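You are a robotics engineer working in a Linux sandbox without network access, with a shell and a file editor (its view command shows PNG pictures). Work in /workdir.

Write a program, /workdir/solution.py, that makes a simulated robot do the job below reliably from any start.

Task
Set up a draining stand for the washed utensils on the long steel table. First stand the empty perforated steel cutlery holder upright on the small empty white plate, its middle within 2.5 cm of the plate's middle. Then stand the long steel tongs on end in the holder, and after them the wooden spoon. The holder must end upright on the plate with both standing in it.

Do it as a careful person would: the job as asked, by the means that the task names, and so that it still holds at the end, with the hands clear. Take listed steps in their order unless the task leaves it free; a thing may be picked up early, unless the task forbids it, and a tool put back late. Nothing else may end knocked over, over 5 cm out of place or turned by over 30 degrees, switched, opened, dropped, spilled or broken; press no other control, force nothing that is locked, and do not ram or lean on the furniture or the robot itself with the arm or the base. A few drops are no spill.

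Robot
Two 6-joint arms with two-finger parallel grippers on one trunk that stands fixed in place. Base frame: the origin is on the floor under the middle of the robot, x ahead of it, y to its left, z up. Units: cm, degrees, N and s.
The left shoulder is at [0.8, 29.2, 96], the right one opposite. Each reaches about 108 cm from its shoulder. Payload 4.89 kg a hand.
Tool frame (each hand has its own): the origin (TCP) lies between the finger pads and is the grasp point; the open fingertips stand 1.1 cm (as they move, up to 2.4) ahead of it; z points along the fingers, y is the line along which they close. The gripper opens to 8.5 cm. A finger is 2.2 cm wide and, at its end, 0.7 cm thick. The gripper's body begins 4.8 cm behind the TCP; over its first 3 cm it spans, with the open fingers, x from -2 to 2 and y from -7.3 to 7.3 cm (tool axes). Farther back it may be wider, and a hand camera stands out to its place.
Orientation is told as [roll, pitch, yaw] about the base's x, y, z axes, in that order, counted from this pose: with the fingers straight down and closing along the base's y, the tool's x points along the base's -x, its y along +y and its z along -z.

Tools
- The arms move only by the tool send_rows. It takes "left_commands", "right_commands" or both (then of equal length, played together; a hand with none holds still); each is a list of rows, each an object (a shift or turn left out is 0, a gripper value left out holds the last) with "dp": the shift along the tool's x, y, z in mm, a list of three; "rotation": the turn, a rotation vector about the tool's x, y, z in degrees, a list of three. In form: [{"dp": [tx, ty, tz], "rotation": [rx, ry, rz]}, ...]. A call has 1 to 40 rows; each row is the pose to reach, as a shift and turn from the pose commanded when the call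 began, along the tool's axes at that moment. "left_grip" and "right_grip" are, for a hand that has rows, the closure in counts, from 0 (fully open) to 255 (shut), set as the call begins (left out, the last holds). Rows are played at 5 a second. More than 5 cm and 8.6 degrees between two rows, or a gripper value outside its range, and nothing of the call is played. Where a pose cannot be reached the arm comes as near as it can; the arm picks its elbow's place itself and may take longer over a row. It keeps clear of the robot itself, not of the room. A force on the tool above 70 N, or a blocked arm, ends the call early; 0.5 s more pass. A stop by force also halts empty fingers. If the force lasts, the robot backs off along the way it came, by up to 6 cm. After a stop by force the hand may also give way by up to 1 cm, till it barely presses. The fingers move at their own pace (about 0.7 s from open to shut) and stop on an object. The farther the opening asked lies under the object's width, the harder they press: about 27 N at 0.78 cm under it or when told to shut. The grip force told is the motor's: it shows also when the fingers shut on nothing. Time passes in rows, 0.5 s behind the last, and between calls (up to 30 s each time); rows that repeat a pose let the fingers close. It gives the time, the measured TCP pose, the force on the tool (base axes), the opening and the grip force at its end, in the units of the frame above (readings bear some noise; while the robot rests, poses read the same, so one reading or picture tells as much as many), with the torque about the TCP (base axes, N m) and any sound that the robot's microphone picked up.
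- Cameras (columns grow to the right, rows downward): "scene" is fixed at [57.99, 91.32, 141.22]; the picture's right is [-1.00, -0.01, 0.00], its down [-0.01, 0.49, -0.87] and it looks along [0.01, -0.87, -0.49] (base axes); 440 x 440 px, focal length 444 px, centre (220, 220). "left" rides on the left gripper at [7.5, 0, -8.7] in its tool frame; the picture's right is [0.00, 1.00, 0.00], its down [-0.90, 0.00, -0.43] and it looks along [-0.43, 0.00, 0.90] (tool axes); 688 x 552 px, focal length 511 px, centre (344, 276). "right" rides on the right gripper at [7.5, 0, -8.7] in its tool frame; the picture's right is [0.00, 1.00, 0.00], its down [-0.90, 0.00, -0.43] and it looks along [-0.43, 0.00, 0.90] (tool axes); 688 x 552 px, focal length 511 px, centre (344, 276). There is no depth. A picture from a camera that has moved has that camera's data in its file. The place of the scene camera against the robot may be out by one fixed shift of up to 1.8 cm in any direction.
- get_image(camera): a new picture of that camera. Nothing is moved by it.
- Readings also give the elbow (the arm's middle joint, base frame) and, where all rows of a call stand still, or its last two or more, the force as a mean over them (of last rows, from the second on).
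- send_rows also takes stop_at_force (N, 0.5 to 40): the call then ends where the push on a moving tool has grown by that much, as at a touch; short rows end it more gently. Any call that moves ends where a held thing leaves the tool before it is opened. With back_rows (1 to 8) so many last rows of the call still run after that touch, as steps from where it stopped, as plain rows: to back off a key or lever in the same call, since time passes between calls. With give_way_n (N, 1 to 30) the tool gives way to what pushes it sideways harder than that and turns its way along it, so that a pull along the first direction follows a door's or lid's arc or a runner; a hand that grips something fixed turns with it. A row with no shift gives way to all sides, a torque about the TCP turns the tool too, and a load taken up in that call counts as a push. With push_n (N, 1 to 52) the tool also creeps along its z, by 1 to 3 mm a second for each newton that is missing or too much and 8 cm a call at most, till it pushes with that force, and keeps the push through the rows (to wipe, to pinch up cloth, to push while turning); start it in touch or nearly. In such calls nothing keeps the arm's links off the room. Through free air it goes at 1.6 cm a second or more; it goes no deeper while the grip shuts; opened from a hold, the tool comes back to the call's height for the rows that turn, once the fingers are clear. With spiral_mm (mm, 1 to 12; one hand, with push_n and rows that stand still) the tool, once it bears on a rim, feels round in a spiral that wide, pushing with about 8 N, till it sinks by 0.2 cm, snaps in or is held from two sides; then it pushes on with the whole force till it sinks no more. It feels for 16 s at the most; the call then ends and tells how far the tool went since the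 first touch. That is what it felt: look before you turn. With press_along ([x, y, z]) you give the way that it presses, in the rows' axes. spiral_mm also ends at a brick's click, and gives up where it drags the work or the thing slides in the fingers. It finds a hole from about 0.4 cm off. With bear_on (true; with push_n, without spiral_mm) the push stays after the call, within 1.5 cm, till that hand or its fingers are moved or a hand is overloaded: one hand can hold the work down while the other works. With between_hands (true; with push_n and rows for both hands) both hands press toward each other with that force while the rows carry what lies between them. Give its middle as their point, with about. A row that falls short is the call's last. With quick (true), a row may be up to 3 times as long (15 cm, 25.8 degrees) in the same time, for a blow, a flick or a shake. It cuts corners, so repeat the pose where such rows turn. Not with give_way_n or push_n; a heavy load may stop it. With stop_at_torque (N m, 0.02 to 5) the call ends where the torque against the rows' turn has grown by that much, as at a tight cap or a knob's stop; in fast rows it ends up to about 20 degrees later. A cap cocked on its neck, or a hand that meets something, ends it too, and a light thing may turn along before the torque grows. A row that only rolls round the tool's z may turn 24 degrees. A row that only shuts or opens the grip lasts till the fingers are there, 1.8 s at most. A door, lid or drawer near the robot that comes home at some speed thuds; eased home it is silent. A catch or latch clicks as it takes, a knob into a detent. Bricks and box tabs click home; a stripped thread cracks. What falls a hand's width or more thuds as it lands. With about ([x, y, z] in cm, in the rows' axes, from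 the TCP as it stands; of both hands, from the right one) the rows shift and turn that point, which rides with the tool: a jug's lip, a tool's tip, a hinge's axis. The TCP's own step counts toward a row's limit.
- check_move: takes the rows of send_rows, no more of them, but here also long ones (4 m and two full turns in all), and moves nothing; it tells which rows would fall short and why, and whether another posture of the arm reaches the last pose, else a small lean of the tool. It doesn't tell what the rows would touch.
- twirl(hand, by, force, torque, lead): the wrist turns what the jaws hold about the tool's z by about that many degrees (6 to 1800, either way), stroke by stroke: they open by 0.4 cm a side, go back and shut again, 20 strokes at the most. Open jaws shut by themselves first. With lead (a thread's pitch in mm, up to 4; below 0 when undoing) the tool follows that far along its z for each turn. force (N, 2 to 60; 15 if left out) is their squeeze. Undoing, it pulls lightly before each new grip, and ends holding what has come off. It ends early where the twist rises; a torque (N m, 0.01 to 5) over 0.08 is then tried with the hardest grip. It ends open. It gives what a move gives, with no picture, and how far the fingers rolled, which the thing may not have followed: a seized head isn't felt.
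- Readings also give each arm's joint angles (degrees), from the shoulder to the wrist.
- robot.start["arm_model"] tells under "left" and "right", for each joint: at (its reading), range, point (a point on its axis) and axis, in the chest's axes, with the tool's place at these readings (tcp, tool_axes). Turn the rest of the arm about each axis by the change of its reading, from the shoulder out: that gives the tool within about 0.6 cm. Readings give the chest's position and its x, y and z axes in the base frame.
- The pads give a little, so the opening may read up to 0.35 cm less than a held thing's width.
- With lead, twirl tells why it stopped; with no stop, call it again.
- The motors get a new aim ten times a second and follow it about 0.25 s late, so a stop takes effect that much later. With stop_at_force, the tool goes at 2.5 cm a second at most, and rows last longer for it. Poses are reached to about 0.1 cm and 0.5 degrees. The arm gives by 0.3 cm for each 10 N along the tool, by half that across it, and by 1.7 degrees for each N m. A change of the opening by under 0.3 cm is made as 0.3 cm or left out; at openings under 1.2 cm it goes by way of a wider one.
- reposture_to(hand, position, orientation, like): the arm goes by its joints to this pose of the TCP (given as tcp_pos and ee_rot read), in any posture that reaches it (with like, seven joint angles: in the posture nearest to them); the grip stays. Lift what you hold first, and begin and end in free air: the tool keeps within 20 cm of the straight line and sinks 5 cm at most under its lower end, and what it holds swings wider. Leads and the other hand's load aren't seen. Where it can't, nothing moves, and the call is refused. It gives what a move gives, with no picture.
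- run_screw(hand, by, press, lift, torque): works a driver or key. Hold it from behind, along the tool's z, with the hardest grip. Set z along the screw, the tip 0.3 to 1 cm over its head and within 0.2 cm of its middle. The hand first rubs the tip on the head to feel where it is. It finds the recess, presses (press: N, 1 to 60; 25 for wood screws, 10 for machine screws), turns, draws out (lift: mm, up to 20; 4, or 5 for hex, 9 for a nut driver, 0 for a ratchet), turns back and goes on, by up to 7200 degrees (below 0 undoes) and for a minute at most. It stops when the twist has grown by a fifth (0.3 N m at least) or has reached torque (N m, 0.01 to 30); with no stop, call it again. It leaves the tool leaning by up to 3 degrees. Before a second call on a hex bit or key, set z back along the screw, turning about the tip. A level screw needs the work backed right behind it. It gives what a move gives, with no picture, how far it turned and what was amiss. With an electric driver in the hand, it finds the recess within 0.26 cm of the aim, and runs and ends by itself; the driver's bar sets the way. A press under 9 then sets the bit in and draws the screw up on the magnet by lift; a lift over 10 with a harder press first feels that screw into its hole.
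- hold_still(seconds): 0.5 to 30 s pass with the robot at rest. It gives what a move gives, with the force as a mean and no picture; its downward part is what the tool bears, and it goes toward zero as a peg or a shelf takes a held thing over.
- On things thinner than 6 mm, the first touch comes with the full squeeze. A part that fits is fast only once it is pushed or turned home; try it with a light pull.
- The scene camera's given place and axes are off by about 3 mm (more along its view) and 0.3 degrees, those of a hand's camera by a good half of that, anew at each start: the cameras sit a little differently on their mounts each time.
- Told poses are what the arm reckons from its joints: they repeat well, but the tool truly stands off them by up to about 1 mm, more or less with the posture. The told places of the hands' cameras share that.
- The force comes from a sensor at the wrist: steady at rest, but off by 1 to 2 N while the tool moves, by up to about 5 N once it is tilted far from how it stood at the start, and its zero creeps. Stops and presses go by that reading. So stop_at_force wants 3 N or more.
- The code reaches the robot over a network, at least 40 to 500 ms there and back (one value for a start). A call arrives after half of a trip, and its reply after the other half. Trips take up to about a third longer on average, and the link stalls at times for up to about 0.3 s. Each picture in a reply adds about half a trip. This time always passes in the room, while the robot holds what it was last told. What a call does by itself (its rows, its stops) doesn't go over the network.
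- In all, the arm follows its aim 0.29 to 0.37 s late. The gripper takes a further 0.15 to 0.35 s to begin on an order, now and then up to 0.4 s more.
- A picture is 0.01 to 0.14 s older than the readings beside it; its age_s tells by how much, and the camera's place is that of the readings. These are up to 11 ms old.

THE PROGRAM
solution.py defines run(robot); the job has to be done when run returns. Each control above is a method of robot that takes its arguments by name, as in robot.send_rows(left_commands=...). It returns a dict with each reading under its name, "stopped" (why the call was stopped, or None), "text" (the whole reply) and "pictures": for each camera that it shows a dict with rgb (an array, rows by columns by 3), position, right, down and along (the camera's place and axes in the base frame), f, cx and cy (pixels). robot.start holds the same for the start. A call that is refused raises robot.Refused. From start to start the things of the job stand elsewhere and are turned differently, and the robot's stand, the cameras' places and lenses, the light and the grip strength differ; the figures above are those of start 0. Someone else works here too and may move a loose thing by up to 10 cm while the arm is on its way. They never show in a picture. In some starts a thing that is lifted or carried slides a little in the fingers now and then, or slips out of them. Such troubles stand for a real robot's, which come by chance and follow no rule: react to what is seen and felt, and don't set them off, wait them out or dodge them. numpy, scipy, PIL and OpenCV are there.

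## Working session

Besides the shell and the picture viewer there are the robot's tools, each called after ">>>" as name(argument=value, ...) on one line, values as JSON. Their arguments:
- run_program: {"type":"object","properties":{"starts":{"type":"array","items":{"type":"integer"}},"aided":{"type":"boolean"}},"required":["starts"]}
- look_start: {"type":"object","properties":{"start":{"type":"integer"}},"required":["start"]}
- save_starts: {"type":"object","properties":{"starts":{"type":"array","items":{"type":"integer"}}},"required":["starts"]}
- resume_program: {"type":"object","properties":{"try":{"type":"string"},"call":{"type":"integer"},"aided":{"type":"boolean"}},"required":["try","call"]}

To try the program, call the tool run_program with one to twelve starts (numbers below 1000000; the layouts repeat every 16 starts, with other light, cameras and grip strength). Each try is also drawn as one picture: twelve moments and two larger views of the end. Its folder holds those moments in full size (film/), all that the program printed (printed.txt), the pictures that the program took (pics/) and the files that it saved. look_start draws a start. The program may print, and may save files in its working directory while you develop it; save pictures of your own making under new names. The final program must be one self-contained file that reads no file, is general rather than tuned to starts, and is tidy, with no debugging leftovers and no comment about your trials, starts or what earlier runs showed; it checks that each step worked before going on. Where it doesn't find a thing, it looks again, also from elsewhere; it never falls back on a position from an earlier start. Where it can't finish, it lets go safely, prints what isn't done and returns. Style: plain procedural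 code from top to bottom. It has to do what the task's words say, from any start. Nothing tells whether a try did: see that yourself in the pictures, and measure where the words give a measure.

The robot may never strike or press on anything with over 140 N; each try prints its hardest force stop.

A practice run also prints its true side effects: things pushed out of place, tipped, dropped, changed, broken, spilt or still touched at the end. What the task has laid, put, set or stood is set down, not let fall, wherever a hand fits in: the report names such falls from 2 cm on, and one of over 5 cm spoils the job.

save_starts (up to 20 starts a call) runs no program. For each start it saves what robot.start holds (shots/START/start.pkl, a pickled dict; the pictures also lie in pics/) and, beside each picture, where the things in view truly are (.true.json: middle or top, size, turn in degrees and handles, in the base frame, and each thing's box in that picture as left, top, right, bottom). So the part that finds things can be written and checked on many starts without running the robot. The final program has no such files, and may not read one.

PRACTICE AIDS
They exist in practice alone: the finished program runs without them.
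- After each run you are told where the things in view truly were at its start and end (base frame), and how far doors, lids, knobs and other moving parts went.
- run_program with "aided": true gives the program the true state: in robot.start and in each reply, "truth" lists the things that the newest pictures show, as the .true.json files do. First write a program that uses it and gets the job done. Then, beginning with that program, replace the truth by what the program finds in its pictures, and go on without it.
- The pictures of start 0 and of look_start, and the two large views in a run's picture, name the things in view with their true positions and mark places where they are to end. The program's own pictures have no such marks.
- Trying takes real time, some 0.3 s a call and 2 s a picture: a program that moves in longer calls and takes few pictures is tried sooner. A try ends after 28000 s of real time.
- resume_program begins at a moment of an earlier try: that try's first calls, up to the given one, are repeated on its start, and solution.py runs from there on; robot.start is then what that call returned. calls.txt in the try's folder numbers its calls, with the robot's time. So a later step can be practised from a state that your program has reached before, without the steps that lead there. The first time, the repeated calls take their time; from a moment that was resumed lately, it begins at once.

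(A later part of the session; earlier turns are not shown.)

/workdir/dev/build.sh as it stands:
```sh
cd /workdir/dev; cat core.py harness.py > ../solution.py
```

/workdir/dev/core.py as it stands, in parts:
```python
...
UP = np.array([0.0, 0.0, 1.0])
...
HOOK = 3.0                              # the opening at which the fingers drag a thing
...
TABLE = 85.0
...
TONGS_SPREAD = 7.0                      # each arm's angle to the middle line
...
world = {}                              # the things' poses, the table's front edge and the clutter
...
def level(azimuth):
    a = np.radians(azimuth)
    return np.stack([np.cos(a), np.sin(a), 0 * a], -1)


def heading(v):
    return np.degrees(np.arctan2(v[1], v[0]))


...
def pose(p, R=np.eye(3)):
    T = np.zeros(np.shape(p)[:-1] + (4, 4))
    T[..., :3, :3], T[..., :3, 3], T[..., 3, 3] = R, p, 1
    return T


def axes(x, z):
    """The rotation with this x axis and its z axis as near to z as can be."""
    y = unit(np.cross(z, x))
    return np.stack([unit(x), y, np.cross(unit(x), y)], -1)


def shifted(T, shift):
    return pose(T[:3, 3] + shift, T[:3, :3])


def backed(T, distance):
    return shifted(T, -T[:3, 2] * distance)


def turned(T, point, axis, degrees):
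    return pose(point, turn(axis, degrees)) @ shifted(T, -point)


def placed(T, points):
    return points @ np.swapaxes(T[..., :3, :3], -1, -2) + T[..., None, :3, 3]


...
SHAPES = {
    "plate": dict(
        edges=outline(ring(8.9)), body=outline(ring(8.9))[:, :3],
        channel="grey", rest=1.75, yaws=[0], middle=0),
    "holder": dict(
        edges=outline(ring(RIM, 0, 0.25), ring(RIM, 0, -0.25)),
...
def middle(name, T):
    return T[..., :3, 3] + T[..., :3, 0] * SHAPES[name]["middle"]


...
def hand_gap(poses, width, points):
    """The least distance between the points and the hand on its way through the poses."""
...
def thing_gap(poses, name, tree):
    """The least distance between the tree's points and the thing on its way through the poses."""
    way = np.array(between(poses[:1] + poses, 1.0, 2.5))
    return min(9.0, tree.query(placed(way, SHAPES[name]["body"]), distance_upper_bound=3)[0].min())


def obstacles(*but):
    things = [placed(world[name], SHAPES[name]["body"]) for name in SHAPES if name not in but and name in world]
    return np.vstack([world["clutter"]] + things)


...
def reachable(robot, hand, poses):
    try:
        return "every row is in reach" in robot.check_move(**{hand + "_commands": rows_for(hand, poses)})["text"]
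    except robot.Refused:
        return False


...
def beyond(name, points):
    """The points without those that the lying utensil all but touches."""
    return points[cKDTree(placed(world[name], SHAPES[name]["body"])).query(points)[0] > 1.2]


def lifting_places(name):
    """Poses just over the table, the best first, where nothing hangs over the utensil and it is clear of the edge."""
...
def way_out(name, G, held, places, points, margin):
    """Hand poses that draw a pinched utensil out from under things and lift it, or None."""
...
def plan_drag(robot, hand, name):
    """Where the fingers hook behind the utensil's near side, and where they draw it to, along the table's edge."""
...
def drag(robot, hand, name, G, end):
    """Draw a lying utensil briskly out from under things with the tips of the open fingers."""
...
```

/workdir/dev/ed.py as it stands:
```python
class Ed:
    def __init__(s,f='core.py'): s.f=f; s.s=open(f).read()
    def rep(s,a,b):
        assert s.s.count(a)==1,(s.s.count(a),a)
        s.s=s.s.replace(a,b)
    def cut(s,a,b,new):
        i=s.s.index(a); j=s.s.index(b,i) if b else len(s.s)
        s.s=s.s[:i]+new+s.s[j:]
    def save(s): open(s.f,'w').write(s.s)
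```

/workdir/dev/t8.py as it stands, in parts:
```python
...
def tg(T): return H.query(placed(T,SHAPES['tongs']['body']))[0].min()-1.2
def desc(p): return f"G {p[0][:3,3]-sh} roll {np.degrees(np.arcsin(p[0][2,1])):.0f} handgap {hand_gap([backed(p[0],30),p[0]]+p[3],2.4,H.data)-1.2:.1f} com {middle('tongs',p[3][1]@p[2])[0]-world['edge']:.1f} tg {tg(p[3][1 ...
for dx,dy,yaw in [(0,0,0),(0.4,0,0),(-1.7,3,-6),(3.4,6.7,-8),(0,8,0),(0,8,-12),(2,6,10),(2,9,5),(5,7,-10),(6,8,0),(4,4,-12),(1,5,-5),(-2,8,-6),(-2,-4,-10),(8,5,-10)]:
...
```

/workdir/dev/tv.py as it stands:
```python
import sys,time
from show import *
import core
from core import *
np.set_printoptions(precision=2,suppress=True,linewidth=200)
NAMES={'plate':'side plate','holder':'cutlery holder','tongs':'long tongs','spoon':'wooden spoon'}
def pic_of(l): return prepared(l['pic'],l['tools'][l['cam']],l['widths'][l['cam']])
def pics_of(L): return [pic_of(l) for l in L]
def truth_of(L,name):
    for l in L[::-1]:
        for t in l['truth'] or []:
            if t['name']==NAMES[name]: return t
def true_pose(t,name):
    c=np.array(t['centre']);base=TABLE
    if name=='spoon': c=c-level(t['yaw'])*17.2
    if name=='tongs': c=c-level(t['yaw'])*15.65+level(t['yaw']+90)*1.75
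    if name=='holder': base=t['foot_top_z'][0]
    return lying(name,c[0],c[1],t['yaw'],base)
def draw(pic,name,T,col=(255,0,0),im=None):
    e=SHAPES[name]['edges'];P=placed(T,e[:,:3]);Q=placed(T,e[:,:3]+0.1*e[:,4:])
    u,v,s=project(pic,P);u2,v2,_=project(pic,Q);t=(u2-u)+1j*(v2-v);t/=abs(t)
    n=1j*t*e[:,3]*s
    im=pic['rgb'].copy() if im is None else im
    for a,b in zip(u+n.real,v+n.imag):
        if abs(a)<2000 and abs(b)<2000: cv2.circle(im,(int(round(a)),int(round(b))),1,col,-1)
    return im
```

```bash
cd /workdir/dev; cat > /tmp/e2.py <<'EOF'
import sys; sys.path.insert(0,'/workdir/dev')
from ed import Ed
e=Ed()
e.cut('def lifting_places(','def way_out(','''def free_places(name, slide):
    """Poses on the table, the best first, where nothing hangs over the utensil and it is clear of the edge.

    They lie up to slide cm along the table from where it is.
    """
    T, points = world[name], obstacles(name)
    overhead = cKDTree(points[points[:, 2] > TABLE + 2.5, :2])
    dx, dy, yaw = np.mgrid[-12:6.1:0.5, -slide:slide + 0.1, -20:21:2].reshape(3, -1)
    spin = Rotation.from_rotvec(yaw[:, None] * UP, degrees=True).as_matrix()
    places = pose(middle(name, T) + np.stack([dx, dy, 0 * dx], -1), spin) @ shifted(T, -middle(name, T))
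    gap = overhead.query(placed(places, SHAPES[name]["body"][::2])[..., :2], distance_upper_bound=3.5)[0].min(1)
    inside = middle(name, places)[:, 0] - world["edge"]
    cost = 0.15 * np.hypot(dx, dy) + 0.03 * abs(yaw) + 1.5 * np.maximum(0, 6.5 - inside) - 4 * np.minimum(gap, 3.4)
    order = [k for k in np.argsort(cost) if gap[k] > 1 and inside[k] > 2.7]
    return [places[order[k]] for k in np.unique(np.geomspace(1, 3000, 30).astype(int)) - 1 if k < len(order)]


''')
e.rep('''        L = place @ np.linalg.inv(world[name]) @ G
''','''        L = shifted(place, UP * 2.5) @ np.linalg.inv(world[name]) @ G
''')
e.rep('lifting_places(name)','free_places(name, 11)')
e.cut('def plan_drag(','def drag(','''def plan_drag(robot, hand, name):
    """Where the fingers hook behind the utensil's near side and where they draw it to, or None."""
    T, points = world[name], obstacles(name)
    splay = -TONGS_SPREAD * np.sign(T[0, 1]) if name == "tongs" else 0
    along = level(heading(T[:3, 0]) + splay)
    back = np.cross(UP, along) * np.sign(T[0, 1])
    tree, options = cKDTree(beyond(name, points)), []
    places = [P for P in free_places(name, 0)[:6] if (middle(name, T) - middle(name, P)) @ back > 1]
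    for (rank, place), s, slant in itertools.product(enumerate(places), (15.5, 17.5, 19.5), (35, 43, 50, 57)):
        point = T[:3, 3] + along * s - back * (0.35 if splay else -0.7)
        R = axes(-back - UP * np.tan(np.radians(slant)), -UP)
        corner = point + back * (0.7 + 1.4 * np.tan(np.radians(slant))) - UP * 0.75
        G = pose(corner - R @ [1.1, 0, 2.2], R)
        end = place @ np.linalg.inv(T) @ shifted(G, -back * 0.7)
        camera = placed(G, np.array([[9.9, 0, -7.8], [6.0, 0, -7.8]]))
        if np.all((camera[:, 2] > TABLE + 0.7) | (camera[:, 0] < world["edge"] - 1.2)):
            gap = hand_gap([backed(G, 25), G, end, backed(end, 25)], HOOK, points)
            if back[0] > 0.7 and gap > 0.5 and thing_gap([T, place], name, tree) > 0.3:
                cost = 0.5 * rank + 0.4 * abs(s - 17) + 0.03 * slant - 3 * min(gap, 2.2)
                options.append((cost, len(options), G, end))
    ways = ([backed(G, 25), G, end] for _, _, G, end in sorted(options)[:12])
    return next((way[1:] for way in ways if reachable(robot, hand, way)), None)


''')
e.save()
EOF
python3 /tmp/e2.py; sed -i 's/s+=f" tg {tg(world\[.tongs.\]):.1f}/s+=f" yaw {heading(world[\x27tongs\x27][:3,0]):.0f} com {middle(\x27tongs\x27,world[\x27tongs\x27])[0]-world[\x27edge\x27]:.1f} slant {np.degrees(np.arccos(-d[0][2,2])):.0f} tg {tg(world[\x27tongs\x27]):.1f}/' t8.py; python3 t8.py 015_start32; python3 t8.py 015_start33
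```

```text
[-0.02  0.04  0.  ]
0 0 0 G [ 68.69 -46.48  88.03] roll 15 handgap 1.0 com 3.0 tg 2.1 1.6s
0.4 0 0 G [ 69.09 -46.48  88.03] roll 15 handgap 0.6 com 2.9 tg 2.2 1.6s
-1.7 3 -6 G [ 67.25 -46.01  87.63] roll 0 handgap 1.0 com 2.8 tg 2.3 1.3s
3.4 6.7 -8 drag [ 73.92 -37.57  87.17] gap 3.0 -> 66.3 yaw -83 com 2.9 slant 57 tg 1.4 then G [ 65.18 -39.37  87.79] roll 5 handgap 1.6 com 2.9 tg 1.9 3.5s
0 8 0 drag [ 70.39 -36.4   87.48] gap 2.6 -> 66.1 yaw -83 com 3.0 slant 35 tg 1.0 then G [ 65.28 -38.07  87.79] roll 5 handgap 1.3 com 3.0 tg 2.1 3.1s
0 8 -12 G [ 67.74 -40.84  88.03] roll 15 handgap 0.9 com 3.0 tg 2.1 1.3s
2 6 10 drag [ 72.61 -38.55  87.41] gap 2.6 -> 66.1 yaw -83 com 3.0 slant 43 tg 1.5 then G [ 65.28 -40.07  87.79] roll 5 handgap 1.6 com 3.0 tg 2.1 3.5s
2 9 5 drag [ 72.57 -35.46  87.31] gap 3.0 -> 66.1 yaw -84 com 3.0 slant 50 tg 0.7 then G [ 65.03 -37.08  87.92] roll 10 handgap 2.1 com 3.0 tg 1.9 3.5s
5 7 -10 drag [ 75.34 -39.24  87.17] gap 1.9 -> 66.3 yaw -85 com 3.0 slant 57 tg 1.0 then G [ 65.18 -38.98  87.79] roll 5 handgap 1.6 com 3.0 tg 2.1 3.6s
6 8 0 none; 0.9: False 4.2s
4 4 -12 drag [ 74.45 -40.22  87.17] gap 2.9 -> 66.4 yaw -83 com 3.0 slant 57 tg 2.0 then G [ 65.28 -42.07  87.79] roll 5 handgap 2.0 com 3.0 tg 2.1 3.6s
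1 5 -5 drag [ 71.29 -39.32  87.48] gap 2.4 -> 66.1 yaw -84 com 3.0 slant 35 tg 1.6 then G [ 65.4  -40.97  87.63] roll 0 handgap 1.1 com 3.0 tg 1.9 3.3s
-2 8 -6 G [ 66.35 -38.18  88.03] roll 15 handgap 1.6 com 3.0 tg 2.1 1.3s
-2 -4 -10 G [ 66.76 -49.84  87.63] roll 0 handgap 1.7 com 3.0 tg 2.1 1.2s
8 5 -10 none; 0.9: False 4.8s
[4.98 0.04 0.  ]
0 0 0 G [ 68.69 -46.48  88.03] roll 15 handgap 1.0 com 3.0 tg 2.4 1.5s
0.4 0 0 G [ 69.09 -46.48  88.03] roll 15 handgap 0.6 com 2.9 tg 2.5 1.6s
-1.7 3 -6 G [ 67.25 -44.51  87.63] roll 0 handgap 0.5 com 3.3 tg 2.0 1.2s
3.4 6.7 -8 drag [ 73.92 -37.57  87.17] gap 2.7 -> 65.7 yaw -85 com 2.9 slant 57 tg 1.7 then G [ 64.76 -39.23  87.63] roll 0 handgap 1.3 com 2.9 tg 2.2 3.3s
0 8 0 drag [ 70.39 -36.4   87.48] gap 2.7 -> 65.5 yaw -85 com 3.0 slant 35 tg 1.3 then G [ 64.68 -37.98  87.79] roll 5 handgap 1.9 com 3.0 tg 2.2 2.9s
0 8 -12 drag [ 70.16 -36.19  87.48] gap 2.5 -> 65.5 yaw -85 com 3.0 slant 35 tg 1.3 then G [ 64.68 -37.98  87.79] roll 5 handgap 1.9 com 3.0 tg 2.2 2.7s
2 6 10 drag [ 72.61 -38.55  87.41] gap 2.3 -> 65.5 yaw -85 com 3.0 slant 43 tg 1.7 then G [ 64.86 -39.93  87.63] roll 0 handgap 1.4 com 3.0 tg 2.2 3.1s
2 9 5 drag [ 72.57 -35.46  87.31] gap 2.9 -> 65.6 yaw -84 com 3.0 slant 50 tg 1.2 then G [ 64.73 -37.02  87.79] roll 5 handgap 1.7 com 3.0 tg 2.4 3.2s
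5 7 -10 drag [ 75.13 -39.22  87.31] gap 1.0 -> 65.5 yaw -85 com 3.0 slant 50 tg 1.5 then G [ 64.86 -38.93  87.63] roll 0 handgap 1.2 com 3.0 tg 2.2 3.3s
6 8 0 none; 0.9: False 4.2s
4 4 -12 drag [ 74.45 -40.22  87.17] gap 2.7 -> 65.8 yaw -85 com 3.0 slant 57 tg 2.1 then G [ 64.86 -41.93  87.63] roll 0 handgap 2.0 com 3.0 tg 2.2 3.4s
1 5 -5 drag [ 71.29 -39.32  87.48] gap 2.3 -> 65.6 yaw -84 com 3.0 slant 35 tg 2.1 then G [ 64.9  -40.97  87.63] roll 0 handgap 1.6 com 3.0 tg 2.4 3.2s
-2 8 -6 G [ 66.35 -38.18  88.03] roll 15 handgap 1.6 com 3.0 tg 2.5 1.2s
-2 -4 -10 G [ 66.76 -49.84  87.63] roll 0 handgap 2.3 com 3.0 tg 2.4 1.2s
8 5 -10 none; 0.9: False 4.6s
```

```bash
cd /workdir/dev; cat > /tmp/e3.py <<'EOF'
import sys; sys.path.insert(0,'/workdir/dev')
from ed import Ed
e=Ed()
e.cut('def free_places(','def way_out(','''def lifting_places(name):
    """Poses just over the table, the best first, where nothing hangs over the utensil and it is clear of the edge."""
    T, points = world[name], obstacles(name)
    overhead = cKDTree(points[points[:, 2] > TABLE + 2.5, :2])
    dx, dy, yaw = np.mgrid[-12:6.1:0.5, -10:12.1:1, -20:21:2].reshape(3, -1)
    spin = Rotation.from_rotvec(yaw[:, None] * UP, degrees=True).as_matrix()
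    places = pose(middle(name, T) + np.stack([dx, dy, 0 * dx + 2.5], -1), spin) @ shifted(T, -middle(name, T))
    body = SHAPES[name]["body"][::2]
    spots = placed(places, body)[..., :2]
    gap = overhead.query(spots, distance_upper_bound=2.1)[0].min(1)
    inside = spots[:, body[:, 0] > 16, 0].min(1) - world["edge"]
    cost = 0.15 * np.hypot(dx, dy) + 0.03 * abs(yaw) + 1.5 * np.maximum(0, 4 - inside) - 4 * np.minimum(gap, 2)
    order = [k for k in np.argsort(cost) if gap[k] > 1 and inside[k] > 0]
    return [places[order[k]] for k in np.unique(np.geomspace(1, 3000, 30).astype(int)) - 1 if k < len(order)]


''')
e.rep('shifted(place, UP * 2.5) @ np','place @ np')
e.rep('free_places(name, 11)','lifting_places(name)')
e.cut('def plan_drag(','def drag(','''def plan_drag(robot, hand, name):
    """Where the fingers hook behind the utensil's near side and where they draw it to, or None.

    It is drawn to the table's edge, with its wide end a little farther in so that it can't tip off.
    """
    T, points, centre = world[name], obstacles(name), middle(name, world[name])
    side = np.sign(T[0, 1])
    splay = -TONGS_SPREAD * side if name == "tongs" else 0
    along = level(heading(T[:3, 0]) + splay)
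    back = np.cross(UP, along) * side
    pull = world["edge"] + 3.5 - centre[0]
    place = shifted(turned(T, centre, UP, -78 * side - heading(T[:3, 0])), [pull, 0, 0])
    if pull > -1 or back[0] < 0.7 or thing_gap([T, place], name, cKDTree(beyond(name, points))) < 0.3:
        return None
    options = []
    for s, slant in itertools.product((15.5, 17.5, 19.5, 22), (35, 43, 50, 57)):
        point = T[:3, 3] + along * s - back * (0.35 if splay else -0.7)
        R = axes(-back - UP * np.tan(np.radians(slant)), -UP)
        corner = point + back * (0.7 + 1.4 * np.tan(np.radians(slant))) - UP * 0.75
        G = pose(corner - R @ [1.1, 0, 2.2], R)
        end = place @ np.linalg.inv(T) @ shifted(G, -back * 0.7)
        gap = hand_gap([backed(G, 25), G, end, backed(end, 25)], HOOK, points)
        camera = placed(G, np.array([[9.9, 0, -7.8], [6.0, 0, -7.8]]))
        if gap > 0.5 and np.all((camera[:, 2] > TABLE + 0.7) | (camera[:, 0] < world["edge"] - 1.2)):
            options.append((0.4 * abs(s - 17) + 0.03 * slant - 3 * min(gap, 2.2), len(options), G, end))
    return next(((G, end) for _, _, G, end in sorted(options) if reachable(robot, hand, [backed(G, 25), G, end])), None)


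''')
e.save()
EOF
python3 /tmp/e3.py; python3 t8.py 015_start32; python3 t8.py 015_start33
```

```text
[-0.02  0.04  0.  ]
0 0 0 G [ 68.69 -46.48  88.03] roll 15 handgap 1.0 com 4.5 tg 0.6 1.5s
0.4 0 0 G [ 69.09 -46.48  88.03] roll 15 handgap 0.6 com 4.4 tg 0.7 1.5s
-1.7 3 -6 G [ 67.25 -46.01  87.63] roll 0 handgap 1.0 com 4.3 tg 0.8 1.3s
3.4 6.7 -8 drag [ 73.92 -37.57  87.17] gap 3.0 -> 66.9 yaw -78 com 3.5 slant 57 tg 1.5 then G [ 65.8  -39.65  87.92] roll 10 handgap 1.5 com 4.5 tg 0.9 2.8s
0 8 0 drag [ 70.39 -36.4   87.48] gap 2.6 -> 66.6 yaw -78 com 3.5 slant 35 tg 1.1 then G [ 65.8  -38.35  87.92] roll 10 handgap 1.2 com 4.0 tg 1.0 2.5s
0 8 -12 G [ 67.74 -40.84  88.03] roll 15 handgap 0.9 com 4.5 tg 0.6 1.2s
2 6 10 drag [ 72.61 -38.55  87.41] gap 2.6 -> 66.6 yaw -78 com 3.5 slant 43 tg 1.8 then G [ 65.8  -40.35  87.92] roll 10 handgap 1.7 com 4.0 tg 1.0 2.8s
2 9 5 drag [ 72.57 -35.46  87.31] gap 3.0 -> 66.7 yaw -78 com 3.5 slant 50 tg 0.8 then G [ 65.58 -37.43  88.03] roll 15 handgap 1.8 com 3.9 tg 1.0 2.7s
5 7 -10 drag [ 75.34 -39.24  87.17] gap 1.9 -> 67.1 yaw -78 com 3.5 slant 57 tg 1.4 then G [ 65.8  -39.35  87.92] roll 10 handgap 1.5 com 4.0 tg 1.0 2.9s
6 8 0 none; 0.9: False 3.9s
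4 4 -12 drag [ 74.45 -40.22  87.17] gap 2.9 -> 66.9 yaw -78 com 3.5 slant 57 tg 2.4 then G [ 65.99 -42.28  87.79] roll 5 handgap 1.3 com 4.0 tg 1.8 3.0s
1 5 -5 drag [ 71.29 -39.32  87.48] gap 2.4 -> 66.6 yaw -78 com 3.5 slant 35 tg 2.1 then G [ 65.8  -41.35  87.92] roll 10 handgap 1.9 com 4.0 tg 1.0 2.7s
-2 8 -6 G [ 66.35 -38.18  88.03] roll 15 handgap 1.6 com 4.0 tg 0.9 1.1s
-2 -4 -10 G [ 66.76 -49.84  87.63] roll 0 handgap 1.0 com 4.0 tg 1.4 1.1s
8 5 -10 none; 0.9: False 4.2s
[4.98 0.04 0.  ]
0 0 0 G [ 68.69 -46.48  88.03] roll 15 handgap 1.0 com 4.5 tg 1.3 1.5s
0.4 0 0 G [ 69.09 -46.48  88.03] roll 15 handgap 0.6 com 4.4 tg 1.4 1.5s
-1.7 3 -6 G [ 67.25 -44.51  87.63] roll 0 handgap 0.5 com 4.8 tg 1.1 1.3s
3.4 6.7 -8 drag [ 73.92 -37.57  87.17] gap 2.7 -> 66.4 yaw -78 com 3.5 slant 57 tg 2.0 then G [ 65.3  -39.65  87.92] roll 10 handgap 2.0 com 4.5 tg 1.3 2.9s
0 8 0 drag [ 70.39 -36.4   87.48] gap 2.7 -> 66.1 yaw -78 com 3.5 slant 35 tg 1.6 then G [ 65.3  -38.35  87.92] roll 10 handgap 1.7 com 4.5 tg 1.3 2.6s
0 8 -12 drag [ 70.16 -36.19  87.48] gap 2.5 -> 66.1 yaw -78 com 3.5 slant 35 tg 1.6 then G [ 65.3  -38.35  87.92] roll 10 handgap 1.7 com 4.5 tg 1.3 2.6s
2 6 10 drag [ 72.61 -38.55  87.41] gap 2.3 -> 66.1 yaw -78 com 3.5 slant 43 tg 2.2 then G [ 65.3  -40.35  87.92] roll 10 handgap 2.1 com 4.5 tg 1.3 3.0s
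2 9 5 drag [ 72.57 -35.46  87.31] gap 2.9 -> 66.2 yaw -78 com 3.5 slant 50 tg 1.3 then G [ 65.3  -37.35  87.92] roll 10 handgap 1.5 com 4.5 tg 1.3 2.8s
5 7 -10 drag [ 74.95 -41.72  87.31] gap 1.5 -> 66.6 yaw -78 com 3.5 slant 50 tg 1.9 then G [ 65.3  -39.35  87.92] roll 10 handgap 1.9 com 4.5 tg 1.3 3.1s
6 8 0 none; 0.9: False 3.8s
4 4 -12 drag [ 74.45 -40.22  87.17] gap 2.7 -> 66.4 yaw -78 com 3.5 slant 57 tg 2.9 then G [ 65.49 -42.28  87.79] roll 5 handgap 1.7 com 4.5 tg 1.5 2.8s
1 5 -5 drag [ 71.29 -39.32  87.48] gap 2.3 -> 66.1 yaw -78 com 3.5 slant 35 tg 2.6 then G [ 65.3  -41.35  87.92] roll 10 handgap 2.4 com 4.5 tg 1.3 2.7s
-2 8 -6 G [ 66.35 -38.18  88.03] roll 15 handgap 1.6 com 4.5 tg 1.3 1.1s
-2 -4 -10 G [ 66.76 -49.84  87.63] roll 0 handgap 1.5 com 4.0 tg 1.8 1.1s
8 5 -10 none; 0.9: False 4.0s
```

```bash
cd /workdir/dev; cat > /tmp/e4.py <<'EOF'
import sys; sys.path.insert(0,'/workdir/dev')
from ed import Ed
e=Ed()
e.cut('''    gap = overhead.query(spots, distance_upper_bound=2.1)''','''    return [places[order[k]]''','''    gaps = np.minimum(overhead.query(spots, distance_upper_bound=4)[0], 4)
    wide_end = spots[:, body[:, 0] > 24, 0].min(1) - world["edge"]
    cost = 0.15 * np.hypot(dx, dy) + 0.02 * abs(yaw) + 2 * np.maximum(0, 4 - wide_end)
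    cost -= 5 * np.minimum(gaps.min(1), 1.8) + 3 * gaps.mean(1)
    allowed = (gaps.min(1) > 1) & (wide_end > 0) & (middle(name, places)[:, 0] > world["edge"] + 3.3)
    order = [k for k in np.argsort(cost) if allowed[k]]
''')
e.save()
EOF
python3 /tmp/e4.py; sed -i 's/ tg {tg(p\[3\]\[1\]@p\[2\]):.1f}"/ tg {tg(p[3][1]@p[2]):.1f} yaw {heading((p[3][1]@p[2])[:3,0]):.0f} y {(p[3][1]@p[2])[1,3]-sh[1]:.1f}"/' t8.py;  python3 t8.py 015_start32 | cut -c1-220; python3 t8.py 015_start33 | cut -c1-220
```

```text
[-0.02  0.04  0.  ]
0 0 0 G [ 68.69 -46.48  88.03] roll 15 handgap 1.0 com 3.5 tg 2.6 yaw -73 y -23.4 1.7s
0.4 0 0 G [ 69.09 -46.48  88.03] roll 15 handgap 0.6 com 3.9 tg 2.1 yaw -75 y -23.2 1.7s
-1.7 3 -6 G [ 67.25 -46.01  87.63] roll 0 handgap 0.6 com 3.8 tg 2.2 yaw -75 y -23.2 1.5s
3.4 6.7 -8 drag [ 73.92 -37.57  87.17] gap 3.0 -> 66.9 yaw -78 com 3.5 slant 57 tg 1.5 then G [ 65.8  -39.65  87.92] roll 10 handgap 1.5 com 4.0 tg 2.3 yaw -74 y -23.6 3.4s
0 8 0 drag [ 70.39 -36.4   87.48] gap 2.6 -> 66.6 yaw -78 com 3.5 slant 35 tg 1.1 then G [ 65.8  -38.35  87.92] roll 10 handgap 1.2 com 4.0 tg 2.0 yaw -76 y -23.2 3.1s
0 8 -12 G [ 67.74 -40.84  88.03] roll 15 handgap 0.9 com 3.5 tg 2.6 yaw -73 y -23.4 1.6s
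2 6 10 drag [ 72.61 -38.55  87.41] gap 2.6 -> 66.6 yaw -78 com 3.5 slant 43 tg 1.8 then G [ 65.8  -40.35  87.92] roll 10 handgap 1.7 com 4.0 tg 2.0 yaw -76 y -23.2 3.4s
2 9 5 drag [ 72.57 -35.46  87.31] gap 3.0 -> 66.7 yaw -78 com 3.5 slant 50 tg 0.8 then G [ 65.58 -37.43  88.03] roll 15 handgap 1.8 com 3.9 tg 2.0 yaw -76 y -23.2 3.3s
5 7 -10 drag [ 75.34 -39.24  87.17] gap 1.9 -> 67.1 yaw -78 com 3.5 slant 57 tg 1.4 then G [ 65.8  -39.35  87.92] roll 10 handgap 1.5 com 4.0 tg 2.0 yaw -76 y -23.2 3.5s
6 8 0 none; 0.9: False 4.2s
4 4 -12 drag [ 74.45 -40.22  87.17] gap 2.9 -> 66.9 yaw -78 com 3.5 slant 57 tg 2.4 then G [ 65.99 -42.28  87.79] roll 5 handgap 1.1 com 4.0 tg 2.0 yaw -76 y -23.2 3.3s
1 5 -5 drag [ 71.29 -39.32  87.48] gap 2.4 -> 66.6 yaw -78 com 3.5 slant 35 tg 2.1 then G [ 65.8  -41.35  87.92] roll 10 handgap 1.8 com 4.0 tg 2.0 yaw -76 y -23.2 3.1s
-2 8 -6 G [ 66.35 -38.18  88.03] roll 15 handgap 1.6 com 3.5 tg 2.6 yaw -73 y -23.4 1.3s
-2 -4 -10 G [ 66.76 -49.84  87.63] roll 0 handgap 1.1 com 3.5 tg 2.7 yaw -77 y -24.1 1.3s
8 5 -10 none; 0.9: False 4.4s
[4.98 0.04 0.  ]
0 0 0 G [ 68.69 -46.48  88.03] roll 15 handgap 1.0 com 4.0 tg 2.5 yaw -75 y -23.2 1.6s
0.4 0 0 G [ 69.09 -46.48  88.03] roll 15 handgap 0.6 com 3.9 tg 2.6 yaw -75 y -23.2 1.7s
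-1.7 3 -6 G [ 67.25 -44.51  87.63] roll 0 handgap 0.5 com 3.3 tg 3.7 yaw -71 y -24.6 1.4s
3.4 6.7 -8 drag [ 73.92 -37.57  87.17] gap 2.7 -> 66.4 yaw -78 com 3.5 slant 57 tg 2.0 then G [ 65.3  -39.65  87.92] roll 10 handgap 2.0 com 4.0 tg 2.7 yaw -74 y -23.6 3.1s
0 8 0 drag [ 70.39 -36.4   87.48] gap 2.7 -> 66.1 yaw -78 com 3.5 slant 35 tg 1.6 then G [ 65.3  -38.35  87.92] roll 10 handgap 1.7 com 3.5 tg 3.1 yaw -72 y -23.5 2.8s
0 8 -12 drag [ 70.16 -36.19  87.48] gap 2.5 -> 66.1 yaw -78 com 3.5 slant 35 tg 1.6 then G [ 65.3  -38.35  87.92] roll 10 handgap 1.7 com 3.5 tg 3.1 yaw -72 y -23.5 2.7s
2 6 10 drag [ 72.61 -38.55  87.41] gap 2.3 -> 66.1 yaw -78 com 3.5 slant 43 tg 2.2 then G [ 65.3  -40.35  87.92] roll 10 handgap 2.1 com 3.5 tg 3.1 yaw -72 y -23.5 3.2s
2 9 5 drag [ 72.57 -35.46  87.31] gap 2.9 -> 66.2 yaw -78 com 3.5 slant 50 tg 1.3 then G [ 65.3  -37.35  87.92] roll 10 handgap 1.5 com 3.5 tg 3.1 yaw -72 y -23.5 3.0s
5 7 -10 drag [ 74.95 -41.72  87.31] gap 1.5 -> 66.6 yaw -78 com 3.5 slant 50 tg 1.9 then G [ 65.3  -39.35  87.92] roll 10 handgap 1.9 com 3.5 tg 3.1 yaw -72 y -23.5 3.2s
6 8 0 none; 0.9: False 4.0s
4 4 -12 drag [ 74.45 -40.22  87.17] gap 2.7 -> 66.4 yaw -78 com 3.5 slant 57 tg 2.9 then G [ 65.49 -42.28  87.79] roll 5 handgap 1.6 com 3.5 tg 3.1 yaw -72 y -23.5 3.2s
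1 5 -5 drag [ 71.29 -39.32  87.48] gap 2.3 -> 66.1 yaw -78 com 3.5 slant 35 tg 2.6 then G [ 65.3  -41.35  87.92] roll 10 handgap 2.3 com 3.5 tg 3.1 yaw -72 y -23.5 3.0s
-2 8 -6 G [ 66.35 -38.18  88.03] roll 15 handgap 1.6 com 4.0 tg 2.5 yaw -75 y -23.2 1.3s
-2 -4 -10 G [ 66.76 -49.84  87.63] roll 0 handgap 1.3 com 3.5 tg 3.4 yaw -73 y -24.4 1.2s
8 5 -10 none; 0.9: False 4.3s
```

```bash
cd /workdir/dev; sh build.sh
```

```text
(no output)
```

>>> run_program(starts=[32,35,36,37,38,39], aided=true)

```text
start 32: the program ran to its end; ended at 245 s after 126 calls; force stops 0; side effects: none; picture: runs/029_start32/film.png
truly, at the start (base frame, cm): cutlery holder middle [82.0, 16.2, 91.8], turned 72.0 degrees; side plate middle [75.6, -5.1, 85.9], turned 14.0 degrees; long tongs middle [69.4, -42.7, 86.3], turned -77.0 degrees; wooden spoon middle [71.0, 30.8, 85.8], turned -90.0 degrees
truly, at the end (base frame, cm): cutlery holder middle [75.4, -5.4, 92.5], turned 57.0 degrees; side plate middle [75.6, -5.1, 85.9], turned 14.0 degrees; long tongs middle [79.3, -6.6, 101.8], turned -5.0 degrees; wooden spoon middle [75.4, -0.1, 101.2], turned 85.0 degrees; griddle turner middle [77.2, -44.5, 99.4], turned -74.0 degrees; serving spoon middle [83.4, -40.7, 100.0], turned 119.0 degrees
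truly, parts that move: tongs arm turns from 0 (shut) to 14 (open) degrees: -0 at the start, -0 to -0 on the way, -0 at the end
Done. The holder is 0.5 cm off the plate's middle.

start 35: the program ran to its end; ended at 253 s after 133 calls; force stops 0; side effects: none; picture: runs/029_start35/film.png
truly, at the start (base frame, cm): cutlery holder middle [76.6, 12.7, 91.8], turned 75.0 degrees; side plate middle [74.0, -10.0, 85.9], turned -90.0 degrees; long tongs middle [64.4, -42.7, 86.3], turned -77.0 degrees; wooden spoon middle [64.0, 21.8, 85.8], turned 95.0 degrees
truly, at the end (base frame, cm): cutlery holder middle [74.8, -10.5, 92.5], turned 91.0 degrees; side plate middle [74.0, -10.0, 85.9], turned -90.0 degrees; long tongs middle [78.7, -11.5, 101.9], turned 11.0 degrees; wooden spoon middle [74.9, -5.1, 101.2], turned 82.0 degrees; griddle turner middle [72.2, -44.5, 99.4], turned -74.0 degrees; serving spoon middle [78.4, -40.7, 100.0], turned 119.0 degrees; serving spoon middle [80.0, -37.2, 99.3], turned 136.0 degrees; serving spoon middle [80.8, -43.4, 99.7], turned 92.0 degrees; serving spoon middle [83.7, -34.9, 100.4], turned 99.0 degrees
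truly, parts that move: tongs arm turns from 0 (shut) to 14 (open) degrees: -0 at the start, -0 to -0 on the way, -0 at the end
Done. The holder is 1.2 cm off the plate's middle.

start 36: the program ran to its end; ended at 297 s after 126 calls; force stops 0; side effects: none; picture: runs/029_start36/film.png
truly, at the start (base frame, cm): cutlery holder middle [83.4, 11.3, 91.8], turned 4.0 degrees; side plate middle [80.2, -12.8, 85.9], turned -82.0 degrees; long tongs middle [69.4, -47.7, 86.3], turned -77.0 degrees; wooden spoon middle [71.0, 25.8, 85.8], turned -90.0 degrees
truly, at the end (base frame, cm): cutlery holder middle [79.5, -12.9, 92.5], turned -8.0 degrees; side plate middle [80.2, -12.8, 85.9], turned -82.0 degrees; long tongs middle [83.4, -14.1, 101.9], turned 1.0 degrees; wooden spoon middle [79.4, -7.7, 101.2], turned 92.0 degrees; griddle turner middle [77.2, -49.5, 99.4], turned -74.0 degrees
truly, parts that move: tongs arm turns from 0 (shut) to 14 (open) degrees: -0 at the start, -0 to -0 on the way, -0 at the end
Done. The holder is 0.6 cm off the plate's middle.

start 37: the program ran to its end; ended at 322 s after 160 calls; force stops 0; side effects: none; picture: runs/029_start37/film.png
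truly, at the start (base frame, cm): cutlery holder middle [71.5, 9.6, 91.8], turned 18.0 degrees; side plate middle [71.1, -18.1, 85.9], turned 79.0 degrees; long tongs middle [64.4, -47.7, 86.3], turned -77.0 degrees; wooden spoon middle [76.9, 43.8, 85.8], turned -85.0 degrees; serving spoon middle [78.3, -45.7, 100.0], turned 119.0 degrees; serving spoon middle [80.0, -42.3, 99.3], turned 136.0 degrees; griddle turner middle [72.2, -49.5, 99.4], turned -75.0 degrees; serving spoon middle [83.7, -39.9, 100.4], turned 99.0 degrees; serving spoon middle [84.9, -42.6, 98.3], turned 75.0 degrees
truly, at the end (base frame, cm): cutlery holder middle [71.5, -19.1, 92.5], turned 12.0 degrees; side plate middle [71.1, -18.1, 85.9], turned 79.0 degrees; long tongs middle [75.1, -20.4, 101.9], turned 14.0 degrees; wooden spoon middle [72.8, -24.2, 101.3], turned -70.0 degrees; griddle turner middle [72.2, -49.5, 99.4], turned -74.0 degrees; serving spoon middle [78.3, -45.7, 100.0], turned 119.0 degrees; tongs arm middle [75.2, -15.9, 104.2], turned to -0.0 degrees (shut 0.0, open 14.0); serving spoon middle [80.0, -42.3, 99.3], turned 136.0 degrees; serving spoon middle [80.8, -48.4, 99.7], turned 92.0 degrees; serving spoon middle [83.7, -39.9, 100.4], turned 99.0 degrees
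truly, parts that move: tongs arm turns from 0 (shut) to 14 (open) degrees: -0 at the start, -0 to -0 on the way, -0 at the end
Done. The holder is 0.8 cm off the plate's middle.

start 38: the program ran to its end; ended at 270 s after 132 calls; force stops 0; side effects: none; picture: runs/029_start38/film.png
truly, at the start (base frame, cm): cutlery holder middle [77.0, 6.0, 91.8], turned -90.0 degrees; side plate middle [67.1, -19.9, 85.9], turned -89.0 degrees; long tongs middle [64.4, -47.7, 86.3], turned -77.0 degrees; wooden spoon middle [66.0, 25.8, 85.8], turned -90.0 degrees; griddle turner middle [72.3, -49.5, 99.4], turned -75.0 degrees; serving spoon middle [78.4, -45.7, 100.0], turned 119.0 degrees; serving spoon middle [80.0, -42.2, 99.3], turned 136.0 degrees; serving spoon middle [83.7, -39.9, 100.4], turned 99.0 degrees; serving spoon middle [80.8, -48.4, 99.7], turned 92.0 degrees; serving spoon middle [84.9, -42.5, 98.3], turned 75.0 degrees
truly, at the end (base frame, cm): cutlery holder middle [67.3, -20.0, 92.5], turned -110.0 degrees; side plate middle [67.1, -19.9, 85.9], turned -89.0 degrees; long tongs middle [71.0, -21.2, 101.9], turned 12.0 degrees; wooden spoon middle [65.8, -25.1, 101.2], turned -100.0 degrees; tongs arm middle [70.9, -16.7, 104.2], turned to -0.0 degrees (shut 0.0, open 14.0); griddle turner middle [72.2, -49.5, 99.4], turned -74.0 degrees; serving spoon middle [78.4, -45.7, 100.0], turned 119.0 degrees; serving spoon middle [80.0, -42.2, 99.3], turned 136.0 degrees; serving spoon middle [80.8, -48.4, 99.7], turned 92.0 degrees; serving spoon middle [83.7, -39.9, 100.4], turned 99.0 degrees
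truly, parts that move: tongs arm turns from 0 (shut) to 14 (open) degrees: -0 at the start, -0 to -0 on the way, -0 at the end
Done. The holder is 0.8 cm off the plate's middle.

start 39: the program ran to its end; ended at 307 s after 155 calls; force stops 0; side effects: none; picture: runs/029_start39/film.png
truly, at the start (base frame, cm): cutlery holder middle [77.0, 11.0, 91.8], turned -90.0 degrees; side plate middle [70.7, -11.8, 85.9], turned -86.0 degrees; long tongs middle [64.4, -42.7, 86.3], turned -77.0 degrees; wooden spoon middle [66.0, 30.8, 85.8], turned -90.0 degrees
truly, at the end (base frame, cm): cutlery holder middle [70.7, -11.8, 92.5], turned -105.0 degrees; side plate middle [70.7, -11.8, 85.9], turned -86.0 degrees; long tongs middle [67.9, -15.4, 99.8], turned -112.0 degrees; wooden spoon middle [66.0, 30.8, 85.8], turned -90.0 degrees; tongs arm middle [69.3, -12.6, 103.8], turned to -0.0 degrees (shut 0.0, open 14.0); serving spoon middle [78.4, -40.7, 100.0], turned 119.0 degrees; serving spoon middle [80.0, -37.2, 99.3], turned 136.0 degrees; griddle turner middle [71.2, -45.5, 95.7], turned -73.0 degrees; serving spoon middle [80.8, -43.4, 99.7], turned 92.0 degrees; serving spoon middle [83.7, -34.9, 100.4], turned 99.0 degrees
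truly, parts that move: tongs arm turns from 0 (shut) to 14 (open) degrees: -0 at the start, -0 to -0 on the way, -0 at the end
Not done. Not in place: tongs, spoon
```

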